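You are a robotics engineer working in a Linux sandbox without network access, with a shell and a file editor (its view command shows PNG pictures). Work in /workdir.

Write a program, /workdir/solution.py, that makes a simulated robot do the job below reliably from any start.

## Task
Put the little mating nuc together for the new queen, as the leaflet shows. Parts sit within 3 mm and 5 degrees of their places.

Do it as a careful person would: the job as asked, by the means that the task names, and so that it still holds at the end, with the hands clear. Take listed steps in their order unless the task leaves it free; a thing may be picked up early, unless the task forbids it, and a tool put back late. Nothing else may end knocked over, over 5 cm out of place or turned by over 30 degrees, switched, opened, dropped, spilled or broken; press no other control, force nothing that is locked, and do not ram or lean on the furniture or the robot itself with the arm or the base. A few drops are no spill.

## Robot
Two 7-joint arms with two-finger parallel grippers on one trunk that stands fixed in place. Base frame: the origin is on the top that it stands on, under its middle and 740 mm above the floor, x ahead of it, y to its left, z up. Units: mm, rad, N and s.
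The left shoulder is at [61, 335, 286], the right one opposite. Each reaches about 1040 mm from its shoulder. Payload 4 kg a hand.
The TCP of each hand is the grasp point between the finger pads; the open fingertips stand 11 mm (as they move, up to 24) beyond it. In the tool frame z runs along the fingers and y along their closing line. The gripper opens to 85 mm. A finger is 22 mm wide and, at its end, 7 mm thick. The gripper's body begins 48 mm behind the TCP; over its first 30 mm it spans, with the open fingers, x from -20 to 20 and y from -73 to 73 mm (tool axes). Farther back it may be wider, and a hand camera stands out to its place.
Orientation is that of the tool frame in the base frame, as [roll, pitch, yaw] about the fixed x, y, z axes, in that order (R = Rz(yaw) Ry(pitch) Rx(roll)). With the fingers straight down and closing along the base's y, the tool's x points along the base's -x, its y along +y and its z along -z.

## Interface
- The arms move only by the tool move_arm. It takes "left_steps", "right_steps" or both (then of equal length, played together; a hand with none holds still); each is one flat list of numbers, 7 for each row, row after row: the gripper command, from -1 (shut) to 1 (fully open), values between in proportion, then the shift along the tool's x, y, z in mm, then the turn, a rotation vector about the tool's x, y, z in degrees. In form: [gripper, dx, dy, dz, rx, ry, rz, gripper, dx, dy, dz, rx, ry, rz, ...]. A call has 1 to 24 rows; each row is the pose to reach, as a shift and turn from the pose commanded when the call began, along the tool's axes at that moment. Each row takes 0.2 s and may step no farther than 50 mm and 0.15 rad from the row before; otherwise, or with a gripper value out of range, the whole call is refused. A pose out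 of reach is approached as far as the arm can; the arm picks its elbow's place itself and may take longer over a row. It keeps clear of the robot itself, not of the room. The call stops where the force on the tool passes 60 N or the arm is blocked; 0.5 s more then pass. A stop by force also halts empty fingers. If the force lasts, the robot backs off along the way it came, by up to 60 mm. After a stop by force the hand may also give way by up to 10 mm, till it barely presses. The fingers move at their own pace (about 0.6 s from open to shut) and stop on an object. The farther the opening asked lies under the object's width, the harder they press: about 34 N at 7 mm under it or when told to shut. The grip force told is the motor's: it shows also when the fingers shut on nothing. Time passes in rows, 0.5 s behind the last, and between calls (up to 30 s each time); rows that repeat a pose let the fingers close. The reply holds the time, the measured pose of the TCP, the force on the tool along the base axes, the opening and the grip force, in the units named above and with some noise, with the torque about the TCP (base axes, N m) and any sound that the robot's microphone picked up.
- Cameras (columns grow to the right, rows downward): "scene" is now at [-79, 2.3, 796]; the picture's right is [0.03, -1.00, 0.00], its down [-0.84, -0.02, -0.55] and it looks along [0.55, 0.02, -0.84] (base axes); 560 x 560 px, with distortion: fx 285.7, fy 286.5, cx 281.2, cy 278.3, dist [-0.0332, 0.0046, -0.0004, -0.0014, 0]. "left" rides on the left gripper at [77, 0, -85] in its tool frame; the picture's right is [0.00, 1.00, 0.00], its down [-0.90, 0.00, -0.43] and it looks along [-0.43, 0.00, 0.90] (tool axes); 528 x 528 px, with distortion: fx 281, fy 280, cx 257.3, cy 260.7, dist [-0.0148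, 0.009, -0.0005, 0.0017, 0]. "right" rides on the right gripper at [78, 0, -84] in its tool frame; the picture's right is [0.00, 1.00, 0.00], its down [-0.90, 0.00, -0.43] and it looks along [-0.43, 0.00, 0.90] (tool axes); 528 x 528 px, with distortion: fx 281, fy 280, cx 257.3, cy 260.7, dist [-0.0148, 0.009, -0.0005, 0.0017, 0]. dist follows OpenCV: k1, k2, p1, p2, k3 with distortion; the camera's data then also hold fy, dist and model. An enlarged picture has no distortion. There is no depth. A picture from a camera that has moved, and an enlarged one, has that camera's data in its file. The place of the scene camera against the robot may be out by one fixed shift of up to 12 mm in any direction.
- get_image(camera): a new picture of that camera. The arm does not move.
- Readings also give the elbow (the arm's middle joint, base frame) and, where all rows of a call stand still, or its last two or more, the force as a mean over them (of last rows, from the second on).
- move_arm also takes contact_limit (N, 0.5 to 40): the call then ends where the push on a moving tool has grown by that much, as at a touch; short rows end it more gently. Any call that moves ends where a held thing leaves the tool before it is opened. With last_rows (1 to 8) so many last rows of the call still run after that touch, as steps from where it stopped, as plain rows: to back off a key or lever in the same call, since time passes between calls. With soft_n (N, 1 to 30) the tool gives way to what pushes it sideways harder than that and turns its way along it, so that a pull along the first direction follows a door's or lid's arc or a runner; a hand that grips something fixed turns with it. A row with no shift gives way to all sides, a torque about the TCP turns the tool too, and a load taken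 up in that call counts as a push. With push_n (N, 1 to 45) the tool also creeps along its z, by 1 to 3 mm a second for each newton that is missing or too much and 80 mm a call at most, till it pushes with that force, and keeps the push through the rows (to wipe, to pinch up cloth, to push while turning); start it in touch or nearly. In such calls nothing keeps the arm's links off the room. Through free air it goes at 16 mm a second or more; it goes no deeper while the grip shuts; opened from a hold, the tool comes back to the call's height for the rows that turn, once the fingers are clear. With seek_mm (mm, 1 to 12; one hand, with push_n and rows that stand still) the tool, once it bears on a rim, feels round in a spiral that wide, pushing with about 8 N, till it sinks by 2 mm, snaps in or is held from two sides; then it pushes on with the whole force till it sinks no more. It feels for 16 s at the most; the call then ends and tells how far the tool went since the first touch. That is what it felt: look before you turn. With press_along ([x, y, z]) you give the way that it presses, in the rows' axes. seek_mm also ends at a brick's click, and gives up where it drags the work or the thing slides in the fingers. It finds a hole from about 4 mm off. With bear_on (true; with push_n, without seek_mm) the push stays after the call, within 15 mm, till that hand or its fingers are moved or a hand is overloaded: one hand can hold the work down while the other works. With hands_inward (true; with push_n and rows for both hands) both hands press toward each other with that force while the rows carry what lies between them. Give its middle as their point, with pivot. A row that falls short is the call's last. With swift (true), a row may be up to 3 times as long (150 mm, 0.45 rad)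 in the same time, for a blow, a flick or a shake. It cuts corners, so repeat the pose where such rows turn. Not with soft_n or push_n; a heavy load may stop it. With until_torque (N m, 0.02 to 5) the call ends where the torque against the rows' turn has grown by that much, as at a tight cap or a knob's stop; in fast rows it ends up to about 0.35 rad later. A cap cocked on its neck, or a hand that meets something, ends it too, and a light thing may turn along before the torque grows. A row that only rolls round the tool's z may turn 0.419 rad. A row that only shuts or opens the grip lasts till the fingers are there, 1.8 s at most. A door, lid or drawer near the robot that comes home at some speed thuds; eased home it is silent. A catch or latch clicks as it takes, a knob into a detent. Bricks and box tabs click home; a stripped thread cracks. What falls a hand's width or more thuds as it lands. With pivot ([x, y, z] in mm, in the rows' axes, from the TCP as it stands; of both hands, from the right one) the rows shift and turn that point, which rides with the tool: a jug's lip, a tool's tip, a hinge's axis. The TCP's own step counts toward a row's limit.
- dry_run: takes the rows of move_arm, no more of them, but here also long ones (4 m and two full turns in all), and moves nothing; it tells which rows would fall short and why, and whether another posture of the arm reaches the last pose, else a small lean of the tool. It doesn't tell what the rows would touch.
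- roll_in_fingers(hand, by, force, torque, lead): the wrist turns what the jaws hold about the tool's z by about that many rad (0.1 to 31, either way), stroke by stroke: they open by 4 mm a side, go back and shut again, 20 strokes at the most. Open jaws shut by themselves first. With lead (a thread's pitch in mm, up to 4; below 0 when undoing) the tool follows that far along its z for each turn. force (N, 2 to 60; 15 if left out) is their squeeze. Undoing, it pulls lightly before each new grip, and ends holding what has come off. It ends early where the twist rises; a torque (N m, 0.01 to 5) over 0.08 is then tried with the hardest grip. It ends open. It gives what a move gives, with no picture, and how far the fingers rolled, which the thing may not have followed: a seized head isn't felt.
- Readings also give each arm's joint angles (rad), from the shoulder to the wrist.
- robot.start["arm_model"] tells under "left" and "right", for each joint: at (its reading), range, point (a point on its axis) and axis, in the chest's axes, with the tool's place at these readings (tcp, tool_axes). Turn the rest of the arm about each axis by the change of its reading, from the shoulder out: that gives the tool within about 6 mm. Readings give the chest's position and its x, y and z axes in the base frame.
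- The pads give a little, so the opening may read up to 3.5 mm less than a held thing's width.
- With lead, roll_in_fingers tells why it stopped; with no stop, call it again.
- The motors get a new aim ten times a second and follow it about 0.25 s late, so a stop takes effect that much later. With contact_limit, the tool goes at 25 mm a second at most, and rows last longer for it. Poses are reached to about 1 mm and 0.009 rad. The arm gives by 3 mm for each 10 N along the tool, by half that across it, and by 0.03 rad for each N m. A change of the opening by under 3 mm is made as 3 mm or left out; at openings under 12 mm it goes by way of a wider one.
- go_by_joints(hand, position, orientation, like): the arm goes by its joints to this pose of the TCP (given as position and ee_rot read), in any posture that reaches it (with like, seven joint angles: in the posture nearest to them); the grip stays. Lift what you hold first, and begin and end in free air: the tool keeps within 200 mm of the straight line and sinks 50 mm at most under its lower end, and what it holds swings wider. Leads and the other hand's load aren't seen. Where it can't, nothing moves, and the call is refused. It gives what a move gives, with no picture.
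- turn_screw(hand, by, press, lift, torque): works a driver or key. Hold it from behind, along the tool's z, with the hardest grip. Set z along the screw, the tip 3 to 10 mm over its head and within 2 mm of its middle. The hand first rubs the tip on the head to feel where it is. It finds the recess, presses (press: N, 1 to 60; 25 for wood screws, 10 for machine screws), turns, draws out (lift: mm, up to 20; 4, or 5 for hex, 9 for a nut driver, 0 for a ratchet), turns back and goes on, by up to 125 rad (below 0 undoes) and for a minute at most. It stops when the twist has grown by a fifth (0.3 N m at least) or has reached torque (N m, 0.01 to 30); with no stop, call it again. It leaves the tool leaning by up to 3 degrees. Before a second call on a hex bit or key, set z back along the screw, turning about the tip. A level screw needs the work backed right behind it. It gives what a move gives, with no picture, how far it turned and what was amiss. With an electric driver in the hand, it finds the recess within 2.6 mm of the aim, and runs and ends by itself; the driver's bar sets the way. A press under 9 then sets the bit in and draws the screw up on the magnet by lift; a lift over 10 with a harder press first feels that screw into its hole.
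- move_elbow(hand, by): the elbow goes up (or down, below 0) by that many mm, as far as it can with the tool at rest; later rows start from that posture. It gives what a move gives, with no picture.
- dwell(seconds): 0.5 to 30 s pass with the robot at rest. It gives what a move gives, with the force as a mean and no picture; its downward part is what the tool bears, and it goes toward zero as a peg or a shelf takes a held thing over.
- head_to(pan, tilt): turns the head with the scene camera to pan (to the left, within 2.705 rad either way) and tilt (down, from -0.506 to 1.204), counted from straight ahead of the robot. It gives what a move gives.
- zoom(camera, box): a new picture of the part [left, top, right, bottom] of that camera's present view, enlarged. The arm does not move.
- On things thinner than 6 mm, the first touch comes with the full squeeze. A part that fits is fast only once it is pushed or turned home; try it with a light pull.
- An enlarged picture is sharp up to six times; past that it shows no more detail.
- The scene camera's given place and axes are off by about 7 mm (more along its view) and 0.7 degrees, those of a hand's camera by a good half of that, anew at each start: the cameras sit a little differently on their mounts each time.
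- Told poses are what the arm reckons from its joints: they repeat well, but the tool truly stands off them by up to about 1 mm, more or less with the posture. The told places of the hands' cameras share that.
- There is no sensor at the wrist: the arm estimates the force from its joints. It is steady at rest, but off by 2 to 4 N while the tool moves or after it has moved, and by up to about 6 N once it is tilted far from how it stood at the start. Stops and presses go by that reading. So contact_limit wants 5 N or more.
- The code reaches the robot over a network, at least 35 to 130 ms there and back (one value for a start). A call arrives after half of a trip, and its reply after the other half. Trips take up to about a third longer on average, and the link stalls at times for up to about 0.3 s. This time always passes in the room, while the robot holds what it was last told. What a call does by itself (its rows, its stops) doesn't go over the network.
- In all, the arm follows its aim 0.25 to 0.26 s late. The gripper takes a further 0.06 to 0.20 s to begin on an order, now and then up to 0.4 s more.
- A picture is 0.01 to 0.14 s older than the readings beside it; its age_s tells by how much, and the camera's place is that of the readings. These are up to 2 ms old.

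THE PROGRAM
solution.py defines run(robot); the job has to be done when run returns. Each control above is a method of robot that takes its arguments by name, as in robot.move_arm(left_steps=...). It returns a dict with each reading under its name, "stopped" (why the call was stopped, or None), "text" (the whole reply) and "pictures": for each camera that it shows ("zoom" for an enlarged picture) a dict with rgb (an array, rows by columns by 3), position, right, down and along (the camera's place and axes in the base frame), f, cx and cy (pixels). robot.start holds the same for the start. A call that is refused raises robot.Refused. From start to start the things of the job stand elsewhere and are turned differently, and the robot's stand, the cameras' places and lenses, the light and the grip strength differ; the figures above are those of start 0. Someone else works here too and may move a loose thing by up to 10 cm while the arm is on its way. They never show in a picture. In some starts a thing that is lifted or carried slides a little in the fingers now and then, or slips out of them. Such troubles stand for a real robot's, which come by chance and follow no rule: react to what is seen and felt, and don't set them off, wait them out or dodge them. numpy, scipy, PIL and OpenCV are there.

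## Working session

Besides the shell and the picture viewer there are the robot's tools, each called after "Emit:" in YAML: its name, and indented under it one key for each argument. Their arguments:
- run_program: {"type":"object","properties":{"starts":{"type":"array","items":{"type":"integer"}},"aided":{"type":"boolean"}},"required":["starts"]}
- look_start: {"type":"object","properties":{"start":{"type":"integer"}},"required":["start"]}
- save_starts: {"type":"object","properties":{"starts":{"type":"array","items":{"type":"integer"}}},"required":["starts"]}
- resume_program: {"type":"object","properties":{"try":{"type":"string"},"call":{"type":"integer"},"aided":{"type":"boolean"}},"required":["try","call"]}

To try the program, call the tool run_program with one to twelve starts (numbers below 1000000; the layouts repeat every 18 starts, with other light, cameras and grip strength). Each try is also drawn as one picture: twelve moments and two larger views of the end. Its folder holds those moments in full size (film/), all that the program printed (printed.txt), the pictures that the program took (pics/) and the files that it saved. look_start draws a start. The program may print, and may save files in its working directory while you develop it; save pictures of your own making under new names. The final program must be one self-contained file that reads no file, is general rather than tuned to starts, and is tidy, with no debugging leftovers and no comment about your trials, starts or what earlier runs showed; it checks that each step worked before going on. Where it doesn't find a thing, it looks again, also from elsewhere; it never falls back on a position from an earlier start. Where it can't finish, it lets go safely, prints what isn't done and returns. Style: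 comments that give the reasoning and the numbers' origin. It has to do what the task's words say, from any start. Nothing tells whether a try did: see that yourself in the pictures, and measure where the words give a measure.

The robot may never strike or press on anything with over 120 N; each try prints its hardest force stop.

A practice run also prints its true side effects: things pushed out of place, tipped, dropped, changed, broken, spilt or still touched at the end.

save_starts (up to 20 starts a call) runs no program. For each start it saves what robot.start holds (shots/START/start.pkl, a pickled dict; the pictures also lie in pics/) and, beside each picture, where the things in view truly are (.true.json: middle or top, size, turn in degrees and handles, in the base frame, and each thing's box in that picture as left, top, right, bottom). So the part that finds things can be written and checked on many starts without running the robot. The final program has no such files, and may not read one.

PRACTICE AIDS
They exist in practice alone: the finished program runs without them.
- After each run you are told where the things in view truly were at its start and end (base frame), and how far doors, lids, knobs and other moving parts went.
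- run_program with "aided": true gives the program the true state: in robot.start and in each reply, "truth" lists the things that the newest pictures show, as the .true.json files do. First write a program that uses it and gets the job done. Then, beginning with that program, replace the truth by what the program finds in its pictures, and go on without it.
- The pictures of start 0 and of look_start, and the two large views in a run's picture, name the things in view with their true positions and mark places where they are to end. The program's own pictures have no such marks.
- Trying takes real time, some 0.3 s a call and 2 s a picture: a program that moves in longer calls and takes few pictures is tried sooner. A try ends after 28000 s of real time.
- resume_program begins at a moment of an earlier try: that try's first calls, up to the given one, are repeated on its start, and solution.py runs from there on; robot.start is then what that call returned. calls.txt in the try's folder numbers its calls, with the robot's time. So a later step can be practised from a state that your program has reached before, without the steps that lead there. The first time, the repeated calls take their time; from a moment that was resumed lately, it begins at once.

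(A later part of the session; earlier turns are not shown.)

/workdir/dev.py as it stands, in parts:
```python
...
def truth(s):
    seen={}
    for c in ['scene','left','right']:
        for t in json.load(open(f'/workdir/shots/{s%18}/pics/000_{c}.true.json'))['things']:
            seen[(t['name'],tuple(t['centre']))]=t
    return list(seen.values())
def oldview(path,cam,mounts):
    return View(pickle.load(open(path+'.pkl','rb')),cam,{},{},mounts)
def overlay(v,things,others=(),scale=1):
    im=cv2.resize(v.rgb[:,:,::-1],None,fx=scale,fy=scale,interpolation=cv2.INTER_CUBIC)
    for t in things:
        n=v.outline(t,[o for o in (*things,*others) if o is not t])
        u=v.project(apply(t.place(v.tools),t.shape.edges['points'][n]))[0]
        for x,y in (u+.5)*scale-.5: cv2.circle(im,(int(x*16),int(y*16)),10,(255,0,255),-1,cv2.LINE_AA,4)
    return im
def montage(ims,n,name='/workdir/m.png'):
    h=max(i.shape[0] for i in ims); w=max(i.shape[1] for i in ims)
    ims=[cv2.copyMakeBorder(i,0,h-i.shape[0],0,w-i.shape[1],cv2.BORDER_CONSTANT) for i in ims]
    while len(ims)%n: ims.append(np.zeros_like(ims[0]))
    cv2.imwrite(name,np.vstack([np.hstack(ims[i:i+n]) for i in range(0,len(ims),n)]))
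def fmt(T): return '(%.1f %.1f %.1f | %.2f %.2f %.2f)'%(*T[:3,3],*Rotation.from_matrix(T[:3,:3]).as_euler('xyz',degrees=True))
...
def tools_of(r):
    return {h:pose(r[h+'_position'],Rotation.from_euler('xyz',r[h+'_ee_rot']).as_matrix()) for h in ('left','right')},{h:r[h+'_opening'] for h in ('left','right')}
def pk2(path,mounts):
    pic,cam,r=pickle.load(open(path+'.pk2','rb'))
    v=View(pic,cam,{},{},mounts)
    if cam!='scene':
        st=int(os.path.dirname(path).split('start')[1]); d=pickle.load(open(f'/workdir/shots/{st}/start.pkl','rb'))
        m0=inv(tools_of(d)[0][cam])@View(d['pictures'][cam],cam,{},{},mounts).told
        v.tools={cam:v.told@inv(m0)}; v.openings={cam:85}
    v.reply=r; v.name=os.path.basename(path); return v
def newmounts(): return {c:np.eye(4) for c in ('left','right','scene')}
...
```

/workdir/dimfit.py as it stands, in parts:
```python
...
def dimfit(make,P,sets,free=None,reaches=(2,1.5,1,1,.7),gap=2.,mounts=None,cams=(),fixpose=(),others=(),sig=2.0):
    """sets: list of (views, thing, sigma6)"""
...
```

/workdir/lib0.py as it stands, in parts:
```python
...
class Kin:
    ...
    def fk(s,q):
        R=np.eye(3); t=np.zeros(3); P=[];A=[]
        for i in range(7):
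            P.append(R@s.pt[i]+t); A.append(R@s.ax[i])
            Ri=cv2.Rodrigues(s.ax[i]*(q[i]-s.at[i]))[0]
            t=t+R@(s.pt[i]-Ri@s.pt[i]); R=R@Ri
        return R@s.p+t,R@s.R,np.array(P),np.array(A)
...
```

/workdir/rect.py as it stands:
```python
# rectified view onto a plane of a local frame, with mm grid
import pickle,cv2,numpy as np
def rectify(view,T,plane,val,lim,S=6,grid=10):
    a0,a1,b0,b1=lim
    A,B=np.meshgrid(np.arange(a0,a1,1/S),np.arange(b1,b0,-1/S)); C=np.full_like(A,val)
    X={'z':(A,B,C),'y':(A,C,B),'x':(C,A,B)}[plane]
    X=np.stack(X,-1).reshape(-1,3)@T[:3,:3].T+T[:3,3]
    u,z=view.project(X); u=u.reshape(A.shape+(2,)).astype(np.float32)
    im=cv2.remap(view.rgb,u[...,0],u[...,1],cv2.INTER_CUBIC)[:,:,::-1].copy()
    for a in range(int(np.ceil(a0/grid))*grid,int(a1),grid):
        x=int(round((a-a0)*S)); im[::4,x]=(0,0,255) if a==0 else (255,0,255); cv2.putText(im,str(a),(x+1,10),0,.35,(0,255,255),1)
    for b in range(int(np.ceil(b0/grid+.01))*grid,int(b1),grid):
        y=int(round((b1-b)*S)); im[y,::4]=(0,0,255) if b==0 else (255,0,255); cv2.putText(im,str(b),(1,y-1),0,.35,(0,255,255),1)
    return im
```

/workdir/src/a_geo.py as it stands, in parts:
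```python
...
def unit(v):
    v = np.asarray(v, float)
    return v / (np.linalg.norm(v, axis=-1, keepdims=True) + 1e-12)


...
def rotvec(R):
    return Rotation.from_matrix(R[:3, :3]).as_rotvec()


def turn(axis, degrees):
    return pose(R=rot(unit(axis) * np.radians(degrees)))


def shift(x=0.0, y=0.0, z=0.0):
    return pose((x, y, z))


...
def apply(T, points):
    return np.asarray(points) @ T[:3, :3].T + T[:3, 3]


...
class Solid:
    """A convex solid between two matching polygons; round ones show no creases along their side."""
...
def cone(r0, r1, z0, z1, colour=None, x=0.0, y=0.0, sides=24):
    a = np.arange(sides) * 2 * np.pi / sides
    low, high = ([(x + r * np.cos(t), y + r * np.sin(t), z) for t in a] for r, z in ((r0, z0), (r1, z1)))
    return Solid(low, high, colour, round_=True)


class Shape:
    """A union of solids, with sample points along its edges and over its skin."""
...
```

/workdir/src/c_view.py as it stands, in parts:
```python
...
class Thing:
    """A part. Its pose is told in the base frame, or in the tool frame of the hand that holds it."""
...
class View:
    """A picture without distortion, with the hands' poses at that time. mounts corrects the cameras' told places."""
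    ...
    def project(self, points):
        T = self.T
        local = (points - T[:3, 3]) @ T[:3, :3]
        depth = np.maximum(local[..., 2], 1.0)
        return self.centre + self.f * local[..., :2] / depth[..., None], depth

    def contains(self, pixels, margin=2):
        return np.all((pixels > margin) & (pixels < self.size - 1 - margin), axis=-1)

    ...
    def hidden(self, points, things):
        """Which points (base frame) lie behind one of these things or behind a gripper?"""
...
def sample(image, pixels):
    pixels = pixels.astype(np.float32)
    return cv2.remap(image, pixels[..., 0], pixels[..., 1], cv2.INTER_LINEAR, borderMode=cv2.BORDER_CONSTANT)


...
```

View /workdir/m.png

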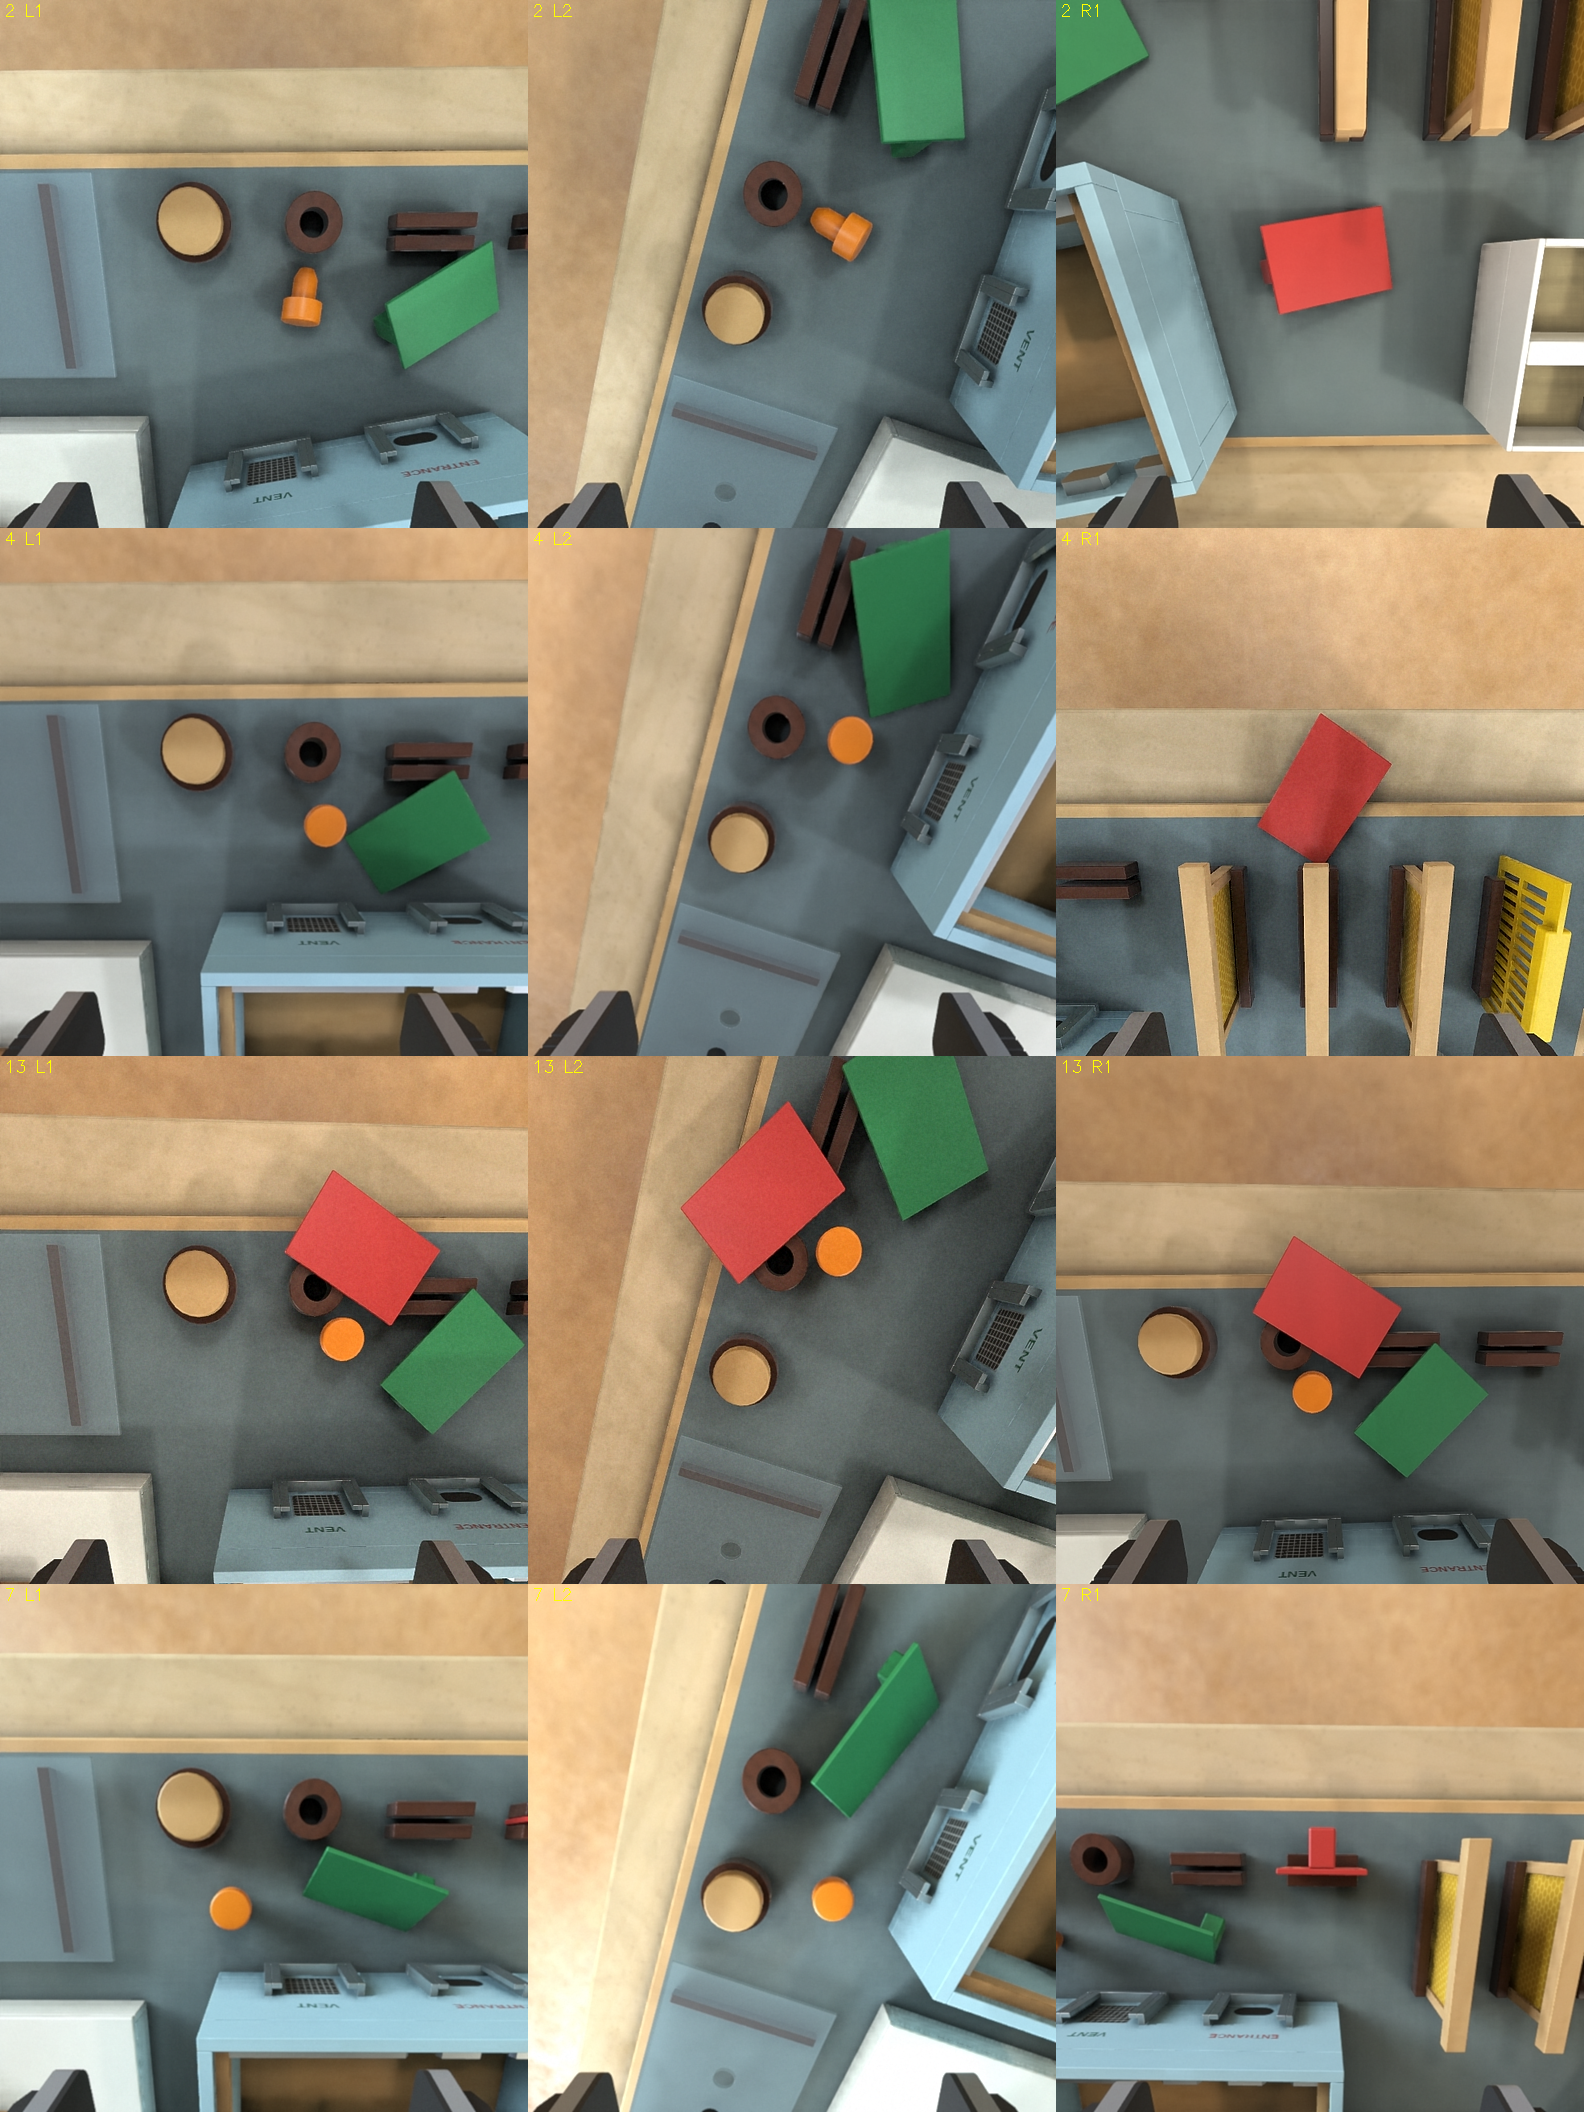

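```bash
cd /workdir; cat > src/b_parts.py <<'E'
def fingertip(opening):
    return 11 + np.sqrt(57.5 ** 2 - (37 - (85 - opening) / 2) ** 2) - 44


@lru_cache(None)
def gripper_shape(opening, whole=True):
    w, tip = opening / 2, fingertip(opening)
    solids = []
    for s in (1, -1):
        solids += [box(-12, 12, s * (w-1), s * (w + 9), tip - 38, tip+1),
                   box(-15, 15, s * w, s * (w + 30), tip - 60, tip - 20)]
    return Shape(solids)


def tooth(x0, x1, y0, y1, bevel0, bevel1):
    ring = [(x0, 85), (x1, 85), (x1, 96), (x1 - bevel1, 99), (x0 + bevel0, 99), (x0, 96)]
    return Solid([(x, y0, z) for x, z in ring], [(x, y1, z) for x, z in ring], "steel")


def body_shape():
    solids = [box(-94, 94, -54, 54, 0, 12, "wood")]
    for s in (1, -1):
        solids += [box(-108, 108, s * 61, s * 68, 0, 107, "blue"), box(s * 101, s * 108, -61, 61, 0, 107, "blue"),
                   box(-101, 101, s * 54, s * 61, 0, 85, "blue"), box(s * 94, s * 101, -54, 54, 0, 85, "blue"),
                   box(s * 94, s * 101, -61, 61, 85, 99, "wood"),
                   tooth(-94, -78.75, s * 54, s * 61, 0, 2), tooth(-65.25, -42.75, s * 54, s * 61, 2, 2),
                   tooth(-29.25, -6.75, s * 54, s * 61, 2, 2), tooth(6.75, 94, s * 54, s * 61, 2, 0),
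                   box(48 * s - 25, 48 * s + 25, -75.6, -68, 4, 8, "steel")]
        for k in (1, -1):
            solids += [box(26.1 + k * 2.25, 26.1 + k * 6.1, s * 48, s * 54, 12, 84.5, "wood"),
                       box(48 * s + k * 25, 48 * s + k * 29, -75.6, -68, 4, 49, "steel"),
                       box(48 * s + k * 19, 48 * s + k * 25, -75.6, -72.6, 8, 49, "steel")]
    return Shape(solids, 4)


BODY = body_shape()
E
cat > data.py <<'E'
from dimfit import *
def tpose(t,z):
    return shift(t['centre'][0],t['centre'][1],z)@turn(EZ,t['yaw'])
class D: pass
def load(s):
    o=D(); o.m=newmounts(); o.tr=truth(s); o.t={t['name']:t for t in o.tr}
    if s==1:
        o.V={}
        for f in glob.glob('runs/005_start1/*.pkl'):
            n=os.path.basename(f)[:-4]
            if n.endswith('_w'): continue
            o.V[n]=oldview(f[:-4],'right' if n[:2] in('fr','ex','fe') or n[:3]=='sl2' else 'left',o.m); o.V[n].name=n
    else: o.V={os.path.basename(f)[:-4]:pk2(f[:-4],o.m) for f in glob.glob(f'runs/006_start{s}/*.pk2')}
    if os.path.exists(f'cal{s}.pkl'): o.m.update(pickle.load(open(f'cal{s}.pkl','rb')))
    o.hv=[v for v in o.V.values() if v.camera!='scene']
    o.body=Thing('body',BODY,tpose(o.t['nuc body'],9)@shift(0,3.8,0))
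    o.B=tpose(o.t['nuc board'],0)
    return o
E
cat > t6.py <<'E'
from data import *
BOARD=Shape([box(-430,430,-160,160,0,8,'wood'),box(-424,424,-154,154,8,9,'mat')],8)
for s in (2,4,13,7,1):
    o=load(s); bd=Thing('b',BOARD,o.B)
    pr={o.body:(o.body.T,[.5,.5,.1,.001,.001,.006]),bd:(bd.T,[.5,.5,.1,.001,.001,.006])}
    print(s,fit(o.hv,[o.body],reaches=(8,5,3,2),priors=pr,cameras=['left','right']))
    print(fit(o.hv,[o.body,bd],reaches=(3,2,1.5,1.5),priors=pr,cameras=['left','right']))
    print(fmt(o.body.T),fmt(pr[o.body][0]),fmt(bd.T),fmt(o.m['left']),fmt(o.m['right']))
    pickle.dump(o.m,open(f'cal{s}.pkl','wb'))
    if s==13:
        montage([rectify(o.V['L0z'],bd.T,'z',25,(0,440,-170,170),S=2.2,grid=20),rectify(o.V['R0z'],bd.T,'z',25,(-440,0,-170,170),S=2.2,grid=20)][::-1],2)
E
python3 t6.py
```

```text
2 [(np.float64(0.6727484980388704), 4093)]
[(np.float64(0.6599989996068991), 4086), (np.float64(0.48138473697594947), 1451)]
(418.1 96.9 9.0 | 0.01 0.01 56.01) (417.8 97.1 9.0 | 0.00 0.00 56.00) (470.4 24.7 -0.0 | -0.02 -0.03 45.13) (2.3 1.2 2.8 | 0.03 -0.18 -0.06) (-3.6 2.5 0.7 | -0.11 0.25 0.26)
4 [(np.float64(0.7181263098668946), 5099)]
[(np.float64(0.7150455625730705), 5126), (np.float64(0.4326145602397741), 1801)]
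(438.0 78.9 9.0 | -0.03 0.01 45.30) (439.3 78.7 9.0 | 0.00 0.00 45.00) (473.0 43.5 -0.0 | -0.02 0.01 45.28) (3.0 4.3 -3.3 | 0.16 -0.26 -0.29) (-1.0 -0.3 -3.1 | 0.05 0.12 -0.01)
13 [(np.float64(0.6701976255252762), 4532)]
[(np.float64(0.657652459590203), 4520), (np.float64(0.4204537654141441), 1715)]
(414.7 90.9 9.0 | -0.03 -0.02 47.74) (416.2 90.5 9.0 | 0.00 0.00 48.00) (476.3 39.2 -0.0 | -0.01 0.00 46.07) (-0.2 -1.0 -2.2 | -0.06 0.03 -0.29) (-3.4 3.6 -2.4 | -0.34 0.22 0.14)
7 [(np.float64(0.6458866486446078), 5664)]
[(np.float64(0.6438272183894307), 5670), (np.float64(0.3588130482078641), 1599)]
(414.3 0.0 9.0 | -0.02 -0.01 89.73) (415.2 0.0 9.0 | 0.00 0.00 90.00) (463.9 0.2 -0.0 | -0.00 -0.01 90.12) (3.5 -0.2 4.4 | -0.03 -0.14 0.10) (1.1 -2.8 4.6 | 0.02 -0.16 -0.24)
1 [(np.float64(0.8670216493958008), 9933)]
[(np.float64(0.8720395691576788), 9935), (np.float64(0.38930693221281565), 992)]
(500.6 36.1 9.4 | 0.01 0.06 45.17) (500.3 36.7 9.0 | 0.00 0.00 45.00) (470.1 24.6 -0.0 | 0.01 0.02 44.89) (-1.9 0.5 5.6 | -0.00 0.12 0.18) (1.8 0.1 -3.0 | 0.18 -0.10 0.03)
```

View /workdir/m.png

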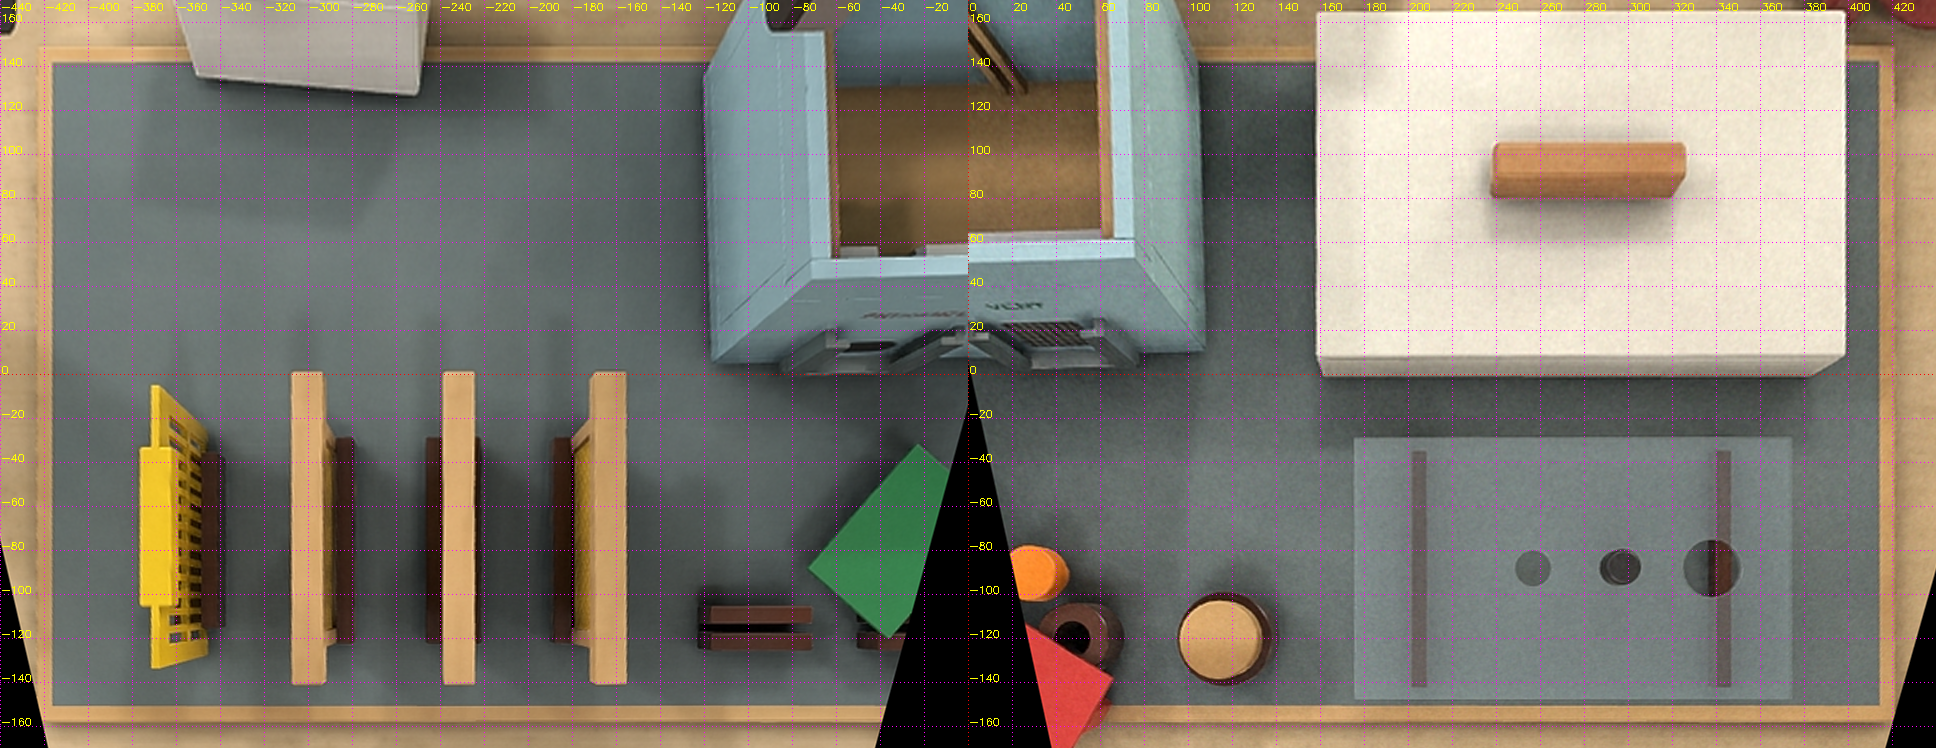

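```bash
cd /workdir; cat > t7.py <<'E'
from data import *
O={s:load(s) for s in (1,2,4,7,13)}
G=lambda P: type('o',(),P)
UP=[3,3,.3,.03,.03,.05]
def run(name,make,P,free=None,z=9,starts=O,T=None,sg=UP,gap=2.,reaches=(3,2,1.5,1,1,.7,.7),show=None):
    sets=[]
    for s in starts:
        o=O[s]
        for t in o.tr:
            if t['name']==name: sets.append((o.hv,Thing(name,None,T(o,t) if T else tpose(t,z)),sg))
    print(name); P=dimfit(make,P,sets,free=free,gap=gap,reaches=reaches,others=[])
    return sets
def frame(P):
    g=G(P); return [box(-g.t,g.t,-g.L,g.L,g.zb,g.H,'wood'),box(-g.s,g.s,g.yi,g.yo,0,g.zb,'wood'),box(-g.s,g.s,-g.yi,-g.yo,0,g.zb,'wood'),box(-g.s,g.s,-g.yi,g.yi,0,g.b,'wood'),box(-g.c,g.c,-g.yi,g.yi,g.b,g.zb,'comb')]
def excl(P):
    g=G(P); return [box(-g.t,g.t,-g.L,g.L,0,g.H,'y'),box(-g.b,g.b,-g.l,g.l,g.z0,g.z1,'y')]
def feeder(P):
    g=G(P); S=[box(-g.x,g.x,-g.y,g.y,0,g.f,'fond'),box(-g.x,g.x,-g.b,g.b,g.z0,g.z1,'w')]
    for s in (1,-1): S+=[box(s*g.x,s*g.X,-g.Y,g.Y,0,g.H,'w'),box(-g.x,g.x,s*g.y,s*g.Y,0,g.H,'w')]
    return S
def roof(P):
    g=G(P); return [box(-g.X,g.X,-g.Y,g.Y,0,g.H,'w'),box(-g.x,g.x,-g.y,g.y,g.H,g.h,'wood')]
def crown(P):
    g=G(P); return [box(-g.X,g.X,-g.Y,g.Y,0,g.H,'w'),cone(g.r,g.r,g.H,g.h,'k',g.kx),cone(g.r1,g.r1,g.H,g.H+.06,'a',g.x1),cone(g.r2,g.r2,g.H,g.H+.06,'b',g.x2)]
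def board(P):
    g=G(P); S=[box(-g.X,g.X,-g.Y,g.Y,0,g.H,'wood'),box(-g.x,g.x,-g.y,g.y,g.H,g.h,'mat')]
    for k in (1,-1):
        for i in range(3): S.append(box(-175-58*i+k*g.fi,-175-58*i+k*g.fo,g.fy-g.fl,g.fy+g.fl,g.h,g.fh,'r'))
        S.append(box(g.ex+k*g.ei,g.ex+k*g.eo,g.fy-g.el,g.fy+g.el,g.h,g.eh,'r'))
        for x in (g.s0,g.s1): S.append(box(x-g.sl,x+g.sl,g.sy+k*g.si,g.sy+k*g.so,g.h,g.sh,'r'))
        S.append(box(g.cx+k*g.cd-g.cw,g.cx+k*g.cd+g.cw,g.cy-g.cl,g.cy+g.cl,g.h,g.ch,'r'))
    S+=[cone(g.pr,g.pr,g.h,g.ph,'r',g.px,g.py),cone(g.kr,g.kr,g.h,g.kh,'r',g.kx,g.py),cone(g.hr,g.hr,g.ph,g.ph+.06,'k',g.px,g.py)]
    return S
if __name__=='__main__':
    ims=[]
    def show(sets,i,n): ims.append(overlay([v for v in sets[i][0] if v.name==n][0],[sets[i][1]]))
    S=run('comb frame',frame,dict(t=6,L=60,zb=68,H=78,s=5,yi=44,yo=50,b=6,c=2),starts=(1,4)); show(S,0,'fr'); show(S,2,'ex2')
    S=run('queen excluder',excl,dict(t=1.5,L=53,H=83,b=6,l=30,z0=70,z1=85),starts=(1,4),sg=[3,3,.3,.05,.05,.05],reaches=(5,4,3,2,1.5,1,1,.7,.7)); show(S,0,'ex'); show(S,0,'ex2')
    S=run('fondant feeder',feeder,dict(x=25,X=28,y=49,Y=52,H=74,f=30,b=6,z0=62,z1=74),starts=(1,2,4,7)); show(S,0,'fe')
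    S=run('nuc roof',roof,dict(X=115,Y=75,H=33,x=40,y=8,h=53),gap=4); show(S,0,'ro')
    S=run('crown board',crown,dict(X=100,Y=60,H=3,r=7.5,h=17,kx=21,r1=8,x1=-18,r2=13,x2=63),z=19,gap=3); show(S,0,'cr')
    S=run('nuc board',board,dict(X=430,Y=160,H=8,x=424,y=154,h=9,fi=5.5,fo=12.5,fy=-75,fl=47,fh=25,ex=-349,ei=2.5,eo=9.5,el=40,eh=25,s0=-95,s1=-20,sl=24,sy=-115,si=2.5,so=9.5,sh=25,cx=275,cd=70,cw=3,cy=-88,cl=55,ch=19,pr=17,ph=31,px=50,py=-120,kr=21,kh=31,kx=118,hr=8),z=0,gap=4,sg=[1,1,.1,.001,.001,.01],starts=(1,2,4,7)); show(S,1,'L1');show(S,0,'ex2')
    montage(ims,3)
E
python3 t7.py
```

```text
comb frame
t=5.90(0.0) L=59.99(0.1) zb=66.53(0.2) H=77.96(0.2) s=4.71(0.1) yi=44.61(0.1) yo=48.83(0.1) b=7.65(0.2) c=2.65(0.1) share 0.46
   (400.5 -153.4 9.8 | -0.42 0.30 45.20)
   (360.4 -194.5 7.7 | -0.20 -1.50 44.98)
   (319.3 -234.6 9.0 | 0.07 -2.75 45.04)
   (406.5 -134.7 9.1 | -2.34 -0.82 44.85)
   (361.3 -172.8 8.9 | 1.79 -0.35 45.70)
   (321.4 -215.5 9.0 | 0.20 -0.25 45.54)
queen excluder
t=0.13(0.1) L=53.36(0.1) H=87.11(0.3) b=5.87(0.1) l=29.20(0.2) z0=74.36(0.3) z1=84.50(0.3) share 0.52
   (273.9 -276.1 9.1 | 1.11 1.56 46.02)
   (282.0 -256.5 9.0 | -0.04 -0.06 45.27)
fondant feeder
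x=26.61(0.1) X=26.98(0.1) y=49.22(0.1) Y=52.14(0.1) H=73.71(0.3) f=37.27(0.4) b=5.94(0.1) z0=63.17(1.4) z1=73.34(0.5) share 0.64
   (179.2 -115.1 8.6 | 1.70 -1.48 -58.00)
   (212.0 -123.2 9.6 | 0.24 1.17 -136.32)
   (186.6 -154.9 9.2 | 0.36 1.84 99.97)
   (376.0 -371.5 9.1 | -0.08 1.54 -117.33)
nuc roof
X=115.01(0.1) Y=74.97(0.1) H=32.21(0.2) x=39.43(0.2) y=7.11(0.1) h=51.43(0.4) share 0.77
   (610.1 274.0 9.1 | -0.05 -0.10 44.89)
   (609.7 275.4 9.1 | -0.12 -0.39 44.97)
   (611.7 294.2 9.1 | -0.43 0.10 45.30)
   (387.3 275.3 9.0 | 0.07 0.11 89.92)
   (610.7 291.8 9.2 | -0.36 -0.14 46.05)
crown board
X=100.51(0.1) Y=60.15(0.1) H=0.39(0.1) r=7.64(0.1) h=14.13(0.5) kx=19.70(0.2) r1=8.00(0.1) x1=-18.54(0.2) r2=12.98(0.1) x2=63.66(0.2) share 0.76
   (728.0 156.7 19.5 | 0.66 -0.68 44.98)
   (728.5 158.5 19.2 | 0.16 0.36 45.30)
   (730.4 178.3 19.3 | -0.28 0.94 45.26)
   (553.1 275.7 19.0 | -0.21 1.48 89.87)
   (731.3 177.1 19.5 | -0.12 0.71 46.11)
nuc board
X=430.23(0.1) Y=159.71(0.1) H=8.73(0.2) x=422.90(0.1) y=151.98(0.1) h=9.33(0.1) fi=4.91(0.1) fo=12.20(0.0) fy=-75.02(0.1) fl=46.65(0.1) fh=24.95(0.1) ex=-349.21(0.1) ei=1.70(0.1) eo=8.75(0.1) el=39.86(0.2) eh=25.46(0.3) s0=-94.83(0.1) s1=-19.61(0.1) sl=22.87(0.1) sy=-114.96(0.1) si=2.12(0.0) so=9.97(0.0) sh=28.23(0.2) cx=275.91(0.1) cd=70.10(0.1) cw=3.39(0.1) cy=-87.99(0.2) cl=54.58(0.2) ch=18.76(0.2) pr=16.20(0.0) ph=30.60(0.2) px=50.49(0.1) py=-120.05(0.1) kr=21.21(0.1) kh=30.74(0.4) kx=118.48(0.1) hr=8.04(0.0) share 0.55
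   (469.9 24.0 0.0 | 0.06 0.01 44.89)
   (470.4 24.3 0.1 | 0.00 -0.04 45.11)
   (473.2 43.3 0.0 | 0.01 0.10 45.30)
   (464.2 -0.4 -0.2 | -0.01 -0.03 89.67)
```

```bash
cd /workdir; cat >> src/b_parts.py <<'E'


def board_shape():
    solids = [box(-430, 430, -160, 160, 0, 8.5, "wood"), box(-423, 423, -153, 153, 8.5, 9, "mat"),
              cone(16.2, 16.2, 9, 31, "rack", 50, -120), cone(21.2, 21.2, 9, 31, "rack", 118, -120)]
    for s in (1, -1):
        solids += [box(x + s * 5.2, x + s * 12.2, -122, -28, 9, 25, "rack") for x in (-175, -233, -291)]
        solids += [box(x - 23, x + 23, -115 + s * 2.2, -115 + s * 10, 9, 28, "rack") for x in (-95, -20)]
        solids += [box(-349 + s * 2, -349 + s * 9, -115, -35, 9, 25, "rack"),
                   box(275 + s * 66.8, 275 + s * 73.2, -143, -33, 9, 19, "rack")]
    return Shape(solids, 8)


def slide_shape(colour):
    return Shape([box(-24, 24, -1.5, 1.5, 0, 74, colour), box(-8, 8, -22.5, -1.5, 58, 74, colour)], 2)


BOARD = board_shape()
FRAME = Shape([box(-6, 6, -60, 60, 66, 78, "wood"), box(-4.5, 4.5, -44, 44, 0, 7, "wood"),
               box(-2, 2, -44, 44, 7, 66, "comb"), *(box(-4.5, 4.5, s * 44, s * 50, 0, 66, "wood") for s in (1, -1))])
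EXCLUDER = Shape([box(-1.5, 1.5, -53, 53, 0, 85, "yellow"), box(-6, 6, -29.5, 29.5, 73, 85, "yellow")])
FEEDER = Shape([box(-25, 25, -49, 49, 0, 37, "fondant"), box(-25, 25, -6, 6, 62, 74, "white"),
                *(box(s * 25, s * 28, -52, 52, 0, 74, "white") for s in (1, -1)),
                *(box(-25, 25, s * 49, s * 52, 0, 74, "white") for s in (1, -1))])
CROWN = Shape([box(-100, 100, -60, 60, 0, 3, "clear"), cone(7.5, 7.5, 3, 17, "black", 20)], 4,
              holes=[(-18, 0, 3, 8), (63, 0, 3, 13)], clear=True)
PLUG = Shape([cone(4, 7, 0, 8, "orange"), cone(7, 7, 8, 19, "orange"), cone(12, 12, 19, 33, "orange")], 2)
CORK = Shape([cone(11, 12, 0, 9, "cork"), cone(17, 17, 9, 22, "cork")], 2)
ROOF = Shape([box(-115, 115, -75, 75, 0, 32.5, "cream"), box(-40, 40, -7, 7, 32.5, 52.5, "handle")], 5)
RED, GREEN = slide_shape("red"), slide_shape("green")
E
cat > t8.py <<'E'
from data import *
import collections
SH={'nuc body':(BODY,9),'comb frame':(FRAME,9),'queen excluder':(EXCLUDER,9),'fondant feeder':(FEEDER,9),'nuc roof':(ROOF,9),'crown board':(CROWN,19),'nuc board':(BOARD,0),'cell plug':(PLUG,None),'feed hole cork':(CORK,22),'entrance slide':(RED,9),'vent slide':(GREEN,9)}
def scene(s):
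    L=[]
    for t in truth(s):
        if t['name'] not in SH or t['tilt']>3: continue
        sh,z=SH[t['name']]; T=tpose(t,z if z is not None else t['foot_top_z'][0])
        if sh is BODY: T=T@shift(0,3.8,0)
        if sh in (RED,GREEN): T=T@shift(0,10.5,0)
        L.append(Thing(t['name'],sh,T))
    return L
def startviews(s,m):
    d=pickle.load(open(f'shots/{s}/start.pkl','rb')); return [View(d['pictures'][c],c,*tools_of(d),m) for c in ('left','right','scene')]
if __name__=='__main__':
  R=[]
  for s in range(18):
    L=scene(s); m=newmounts(); vs=startviews(s,m)
    pr={t:(t.T,[.3]*3+[.002]*3) for t in L}
    big=[t for t in L if t.shape in (BODY,BOARD,ROOF,FEEDER,FRAME)]
    fit(vs,big,reaches=(20,12,8,5,3),priors=pr,cameras=['left','right','scene'],mount_sigma=(5,.01))
    if s in (2,4,7,13,1): vs+=load(s).hv
    for i,v in enumerate(vs):
        if v.camera=='scene': continue
        C=collections.defaultdict(list)
        for t in L:
            sk=t.shape.skin; P=apply(t.T,sk['points']); N=sk['normals']@t.T[:3,:3].T
            ok=(np.sum(N*unit(v.T[:3,3]-P),1)>.3); u=v.project(P)[0]; ok&=v.contains(u); k=np.flatnonzero(ok)
            if not len(k): continue
            k=k[~v.hidden(P[k],L)]
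            if not len(k): continue
            c=sample(v.smooth,u[k][:,None])[:,0]
            for j,cc in zip(k,c): C[(str(sk['colour'][j]),'top' if N[j,2]>.7 else 'side')].append(cc)
        for k,c in C.items():
            if len(c)>=6: R.append((s,i,k,np.median(c,0),len(c)))
  pickle.dump(R,open('col.pkl','wb'))
  mat={(s,i):c for s,i,k,c,n in R if k==('mat','top')}
  def feat(c): l=np.log(c+8); return np.array([l[0]-l[1],l[2]-l[1],l.mean()])
  for k in sorted({r[2] for r in R}):
    F=np.array([feat(c) for s,i,kk,c,n in R if kk==k]); Fn=np.array([feat(c)-feat(mat[s,i]) for s,i,kk,c,n in R if kk==k and (s,i) in mat])
    q=lambda F: ' '.join('%5.2f[%5.2f %5.2f]'%tuple(np.percentile(F[:,j],[50,8,92])) for j in range(3))
    print('%-8s%-5s%3d'%(*k,len(F)),q(F),'| rel',q(Fn))
E
python3 t8.py
```

```text
black   side   1 -0.09[-0.09 -0.09]  0.00[ 0.00  0.00]  4.15[ 4.15  4.15] | rel -0.02[-0.02 -0.02]  0.05[ 0.05  0.05] -0.43[-0.43 -0.43]
blue    side  87 -0.17[-0.24 -0.13]  0.02[-0.02  0.07]  4.82[ 4.56  5.17] | rel -0.09[-0.11 -0.05]  0.06[ 0.03  0.10]  0.15[-0.14  0.48]
blue    top   73 -0.15[-0.21 -0.11]  0.03[ 0.00  0.08]  5.33[ 5.22  5.45] | rel -0.07[-0.10 -0.04]  0.06[ 0.04  0.10]  0.62[ 0.51  0.76]
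clear   side  51 -0.10[-0.16 -0.07]  0.00[-0.03  0.04]  4.79[ 4.66  4.91] | rel -0.01[-0.04  0.02]  0.03[ 0.01  0.08]  0.06[-0.01  0.23]
clear   top   66 -0.10[-0.17 -0.07]  0.01[-0.02  0.05]  4.92[ 4.76  5.07] | rel -0.01[-0.04  0.02]  0.04[ 0.01  0.09]  0.20[ 0.10  0.31]
comb    side  31  0.27[ 0.20  0.33] -0.93[-1.08 -0.76]  4.38[ 4.16  4.82] | rel  0.36[ 0.28  0.42] -0.90[-1.03 -0.72] -0.32[-0.51  0.00]
cork    side  34  0.26[ 0.19  0.31] -0.39[-0.47 -0.35]  4.57[ 4.28  4.79] | rel  0.33[ 0.29  0.38] -0.37[-0.39 -0.32] -0.08[-0.42  0.07]
cork    top   73  0.20[ 0.17  0.25] -0.35[-0.41 -0.29]  5.06[ 4.95  5.14] | rel  0.31[ 0.28  0.34] -0.32[-0.38 -0.27]  0.35[ 0.25  0.48]
cream   side  30 -0.01[-0.09  0.04] -0.08[-0.11 -0.02]  4.91[ 4.65  5.23] | rel  0.09[ 0.03  0.14] -0.04[-0.06 -0.01]  0.23[-0.02  0.44]
cream   top   50  0.02[-0.04  0.04] -0.06[-0.09 -0.02]  5.45[ 5.36  5.53] | rel  0.11[ 0.08  0.14] -0.03[-0.06 -0.01]  0.71[ 0.61  0.83]
fondant top   20  0.10[ 0.05  0.14] -0.28[-0.31 -0.20]  4.72[ 4.50  4.89] | rel  0.18[ 0.14  0.19] -0.23[-0.26 -0.18]  0.06[-0.05  0.15]
green   side  14 -0.56[-0.87 -0.46] -0.39[-0.49 -0.35]  4.07[ 3.85  4.29] | rel -0.48[-0.77 -0.39] -0.36[-0.46 -0.31] -0.54[-0.94 -0.38]
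green   top   15 -0.52[-0.67 -0.34] -0.38[-0.43 -0.25]  4.57[ 4.16  4.89] | rel -0.46[-0.60 -0.28] -0.34[-0.38 -0.22] -0.01[-0.64  0.20]
handle  side   8  0.23[ 0.20  0.31] -0.30[-0.32 -0.26]  4.71[ 4.69  5.02] | rel  0.36[ 0.34  0.39] -0.29[-0.34 -0.23]  0.00[-0.05  0.23]
handle  top   20  0.29[ 0.24  0.35] -0.40[-0.44 -0.34]  4.94[ 4.82  5.05] | rel  0.39[ 0.38  0.40] -0.37[-0.41 -0.33]  0.21[ 0.08  0.30]
mat     top  128 -0.08[-0.17 -0.02] -0.04[-0.10  0.01]  4.67[ 4.44  4.84] | rel  0.00[ 0.00  0.00]  0.00[ 0.00  0.00]  0.00[ 0.00  0.00]
orange  side  35  0.54[ 0.41  0.62] -0.82[-1.09 -0.52]  4.35[ 4.07  4.50] | rel  0.63[ 0.49  0.68] -0.78[-1.08 -0.51] -0.31[-0.52 -0.22]
orange  top   72  0.51[ 0.40  0.57] -0.88[-1.09 -0.43]  4.85[ 4.64  5.03] | rel  0.59[ 0.44  0.69] -0.84[-1.05 -0.39]  0.18[ 0.03  0.37]
rack    side  67  0.14[-0.10  0.34] -0.10[-0.22  0.04]  3.86[ 3.53  4.81] | rel  0.23[ 0.03  0.42] -0.07[-0.15  0.07] -0.85[-1.03  0.08]
rack    top   93  0.31[ 0.07  0.40] -0.16[-0.28 -0.03]  4.25[ 3.70  4.61] | rel  0.41[ 0.15  0.56] -0.10[-0.25 -0.00] -0.40[-0.88 -0.13]
red     side  13  0.94[ 0.80  1.09] -0.12[-0.16 -0.06]  4.21[ 4.09  4.47] | rel  1.03[ 0.92  1.17] -0.08[-0.15 -0.04] -0.51[-0.68 -0.21]
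red     top   15  0.95[ 0.77  1.03] -0.10[-0.15 -0.04]  4.65[ 4.56  4.77] | rel  1.02[ 0.84  1.13] -0.05[-0.11  0.02]  0.05[-0.11  0.15]
steel   side  77 -0.08[-0.15  0.08] -0.04[-0.18  0.02]  4.49[ 4.22  4.74] | rel  0.04[-0.05  0.17]  0.01[-0.14  0.07] -0.20[-0.38 -0.04]
steel   top   83 -0.07[-0.17 -0.00] -0.01[-0.04  0.04]  4.89[ 4.54  5.12] | rel  0.03[-0.03  0.07]  0.02[-0.00  0.08]  0.17[-0.10  0.43]
white   side  22  0.03[-0.03  0.06] -0.08[-0.15 -0.00]  4.94[ 4.76  5.31] | rel  0.09[ 0.06  0.13] -0.05[-0.11  0.06]  0.27[ 0.08  0.71]
white   top   20  0.01[-0.01  0.05] -0.03[-0.06 -0.01]  5.45[ 5.27  5.54] | rel  0.09[ 0.04  0.12]  0.01[-0.02  0.04]  0.76[ 0.60  0.88]
wood    side  72  0.22[ 0.14  0.28] -0.38[-0.46 -0.29]  4.67[ 4.08  4.98] | rel  0.30[ 0.25  0.36] -0.33[-0.42 -0.26] -0.06[-0.65  0.24]
wood    top   83  0.22[ 0.16  0.25] -0.37[-0.41 -0.30]  4.65[ 4.42  5.15] | rel  0.30[ 0.25  0.34] -0.33[-0.38 -0.29] -0.03[-0.35  0.54]
yellow  side  13  0.20[ 0.17  0.26] -1.10[-1.48 -0.72]  4.57[ 4.13  4.84] | rel  0.28[ 0.23  0.34] -1.04[-1.44 -0.67] -0.21[-0.65  0.14]
yellow  top   24  0.16[ 0.10  0.19] -1.24[-1.41 -0.80]  4.97[ 4.85  5.18] | rel  0.24[ 0.16  0.27] -1.20[-1.36 -0.78]  0.34[ 0.21  0.48]
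```

```bash
cd /workdir; cat > t9.py <<'E'
from dev import *
import lib0
for s in (2,13,7):
    st=pickle.load(open(f'shots/{s}/start.pkl','rb'))
    for h,q0,p,R,q1 in pickle.load(open(f'runs/006_start{s}/log.pkl','rb')):
        K=lib0.Kin(st,h); q=np.array(q0); p0,R0,_,_=K.fk(q); rv=rotvec(R0.T@R)
        for t in np.linspace(0,1,40)[1:]:
            for it in range(2):
                pp,RR,P,A=K.fk(q); e=np.r_[(p0+t*(p-p0)-pp)/1000,rotvec(R0@rot(rv*t)@RR.T)]
                J=np.vstack([np.cross(A,pp-P).T/1000,A.T]); q=q+np.linalg.pinv(J)@e
        print(s,h,np.array(q0),'pred-true',q-q1,'fkerr',K.fk(np.array(q1))[0]-p)
ims=[]
for s,n in ((2,'scene2'),(7,'scene2')):
    ims.append(pk2(f'runs/006_start{s}/{n}',newmounts()).rgb[:,:,::-1])
f=sorted(glob.glob('runs/006_start7/film/*'))
print(f,cv2.imread(f[-1]).shape); ims.append(cv2.imread(f[-1]))
montage(ims,3)
E
python3 t9.py
```

```text
2 left [ 0.32  0.76  0.02  0.65 -0.02  1.72  0.48] pred-true [ 0.   -0.    0.01 -0.   -0.01  0.    0.  ] fkerr [ 0.39  0.76 -0.32]
2 left [ 0.48  0.6  -0.02  1.36 -0.02  1.06  0.31] pred-true [ 0.01 -0.    0.01  0.   -0.01 -0.    0.  ] fkerr [0.47 0.95 0.66]
2 left [ 0.36  0.85 -0.28  0.88  0.21  1.44  1.43] pred-true [ 0.   -0.    0.01  0.01  0.   -0.01  0.  ] fkerr [-0.63  0.1  -0.2 ]
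2 right [ 0.28 -0.02 -0.26  1.8  -0.01  1.35 -1.32] pred-true [ 0.   -0.   -0.    0.01  0.   -0.01 -0.01] fkerr [ 1.64 -0.18  0.46]
2 right [ 0.71  0.35 -0.42  1.85  0.3   1.03 -2.06] pred-true [-0.03 -0.   -0.03  0.    0.   -0.01  0.01] fkerr [-0.9   1.31  0.12]
13 left [ 0.29  0.76  0.03  0.65 -0.02  1.73  0.5 ] pred-true [ 0.02 -0.    0.04 -0.   -0.03  0.01  0.02] fkerr [ 0.93  1.71 -0.47]
13 left [ 0.43  0.59 -0.04  1.37 -0.01  1.05  0.3 ] pred-true [ 0.   -0.    0.01  0.   -0.   -0.01 -0.  ] fkerr [-0.83  0.17 -0.48]
13 left [ 0.32  0.85 -0.3   0.89  0.23  1.44  1.44] pred-true [ 0.   -0.    0.01  0.01  0.   -0.01 -0.  ] fkerr [-0.41 -0.05  0.03]
13 right [ 0.43  0.02 -0.14  1.77  0.    1.35 -1.33] pred-true [-0.   -0.   -0.01  0.    0.01 -0.   -0.  ] fkerr [ 0.08 -0.74 -1.1 ]
13 right [ 0.62  0.74 -0.09  1.09  0.19  1.3  -1.51] pred-true [ 0.01  0.    0.01 -0.   -0.01  0.    0.01] fkerr [0.63 0.1  0.42]
7 left [ 0.28  0.35 -0.02  1.36  0.01  1.44 -0.29] pred-true [ 0. -0. -0.  0.  0. -0.  0.] fkerr [ 0.93  0.09 -0.14]
7 left [ 0.53  0.49 -0.04  1.56  0.1   0.99 -0.61] pred-true [-0.  0. -0. -0. -0.  0. -0.] fkerr [-0.07 -0.49  1.66]
7 left [ 0.21  0.63 -0.35  1.31  0.22  1.23  0.65] pred-true [-0.  0. -0. -0.  0.  0. -0.] fkerr [-0.36  0.07 -0.01]
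7 right [ 0.17  0.32 -0.01  1.4   0.01  1.42 -0.18] pred-true [ 0.  0.  0. -0.  0.  0. -0.] fkerr [ 0.78 -0.25  0.9 ]
7 right [ 0.47  0.49 -0.05  1.46  0.09  1.08 -0.55] pred-true [-0.  0. -0. -0. -0. -0. -0.] fkerr [-0.27  0.16  0.12]
['runs/006_start7/film/00_0s.png', 'runs/006_start7/film/01_0s.png', 'runs/006_start7/film/02_8s.png', 'runs/006_start7/film/03_8s.png', 'runs/006_start7/film/04_18s.png', 'runs/006_start7/film/05_18s.png', 'runs/006_start7/film/06_25s.png', 'runs/006_start7/film/07_25s.png', 'runs/006_start7/film/08_31s.png', 'runs/006_start7/film/09_31s.png', 'runs/006_start7/film/10_31s.png', 'runs/006_start7/film/11_31s.png'] (400, 640, 3)
```

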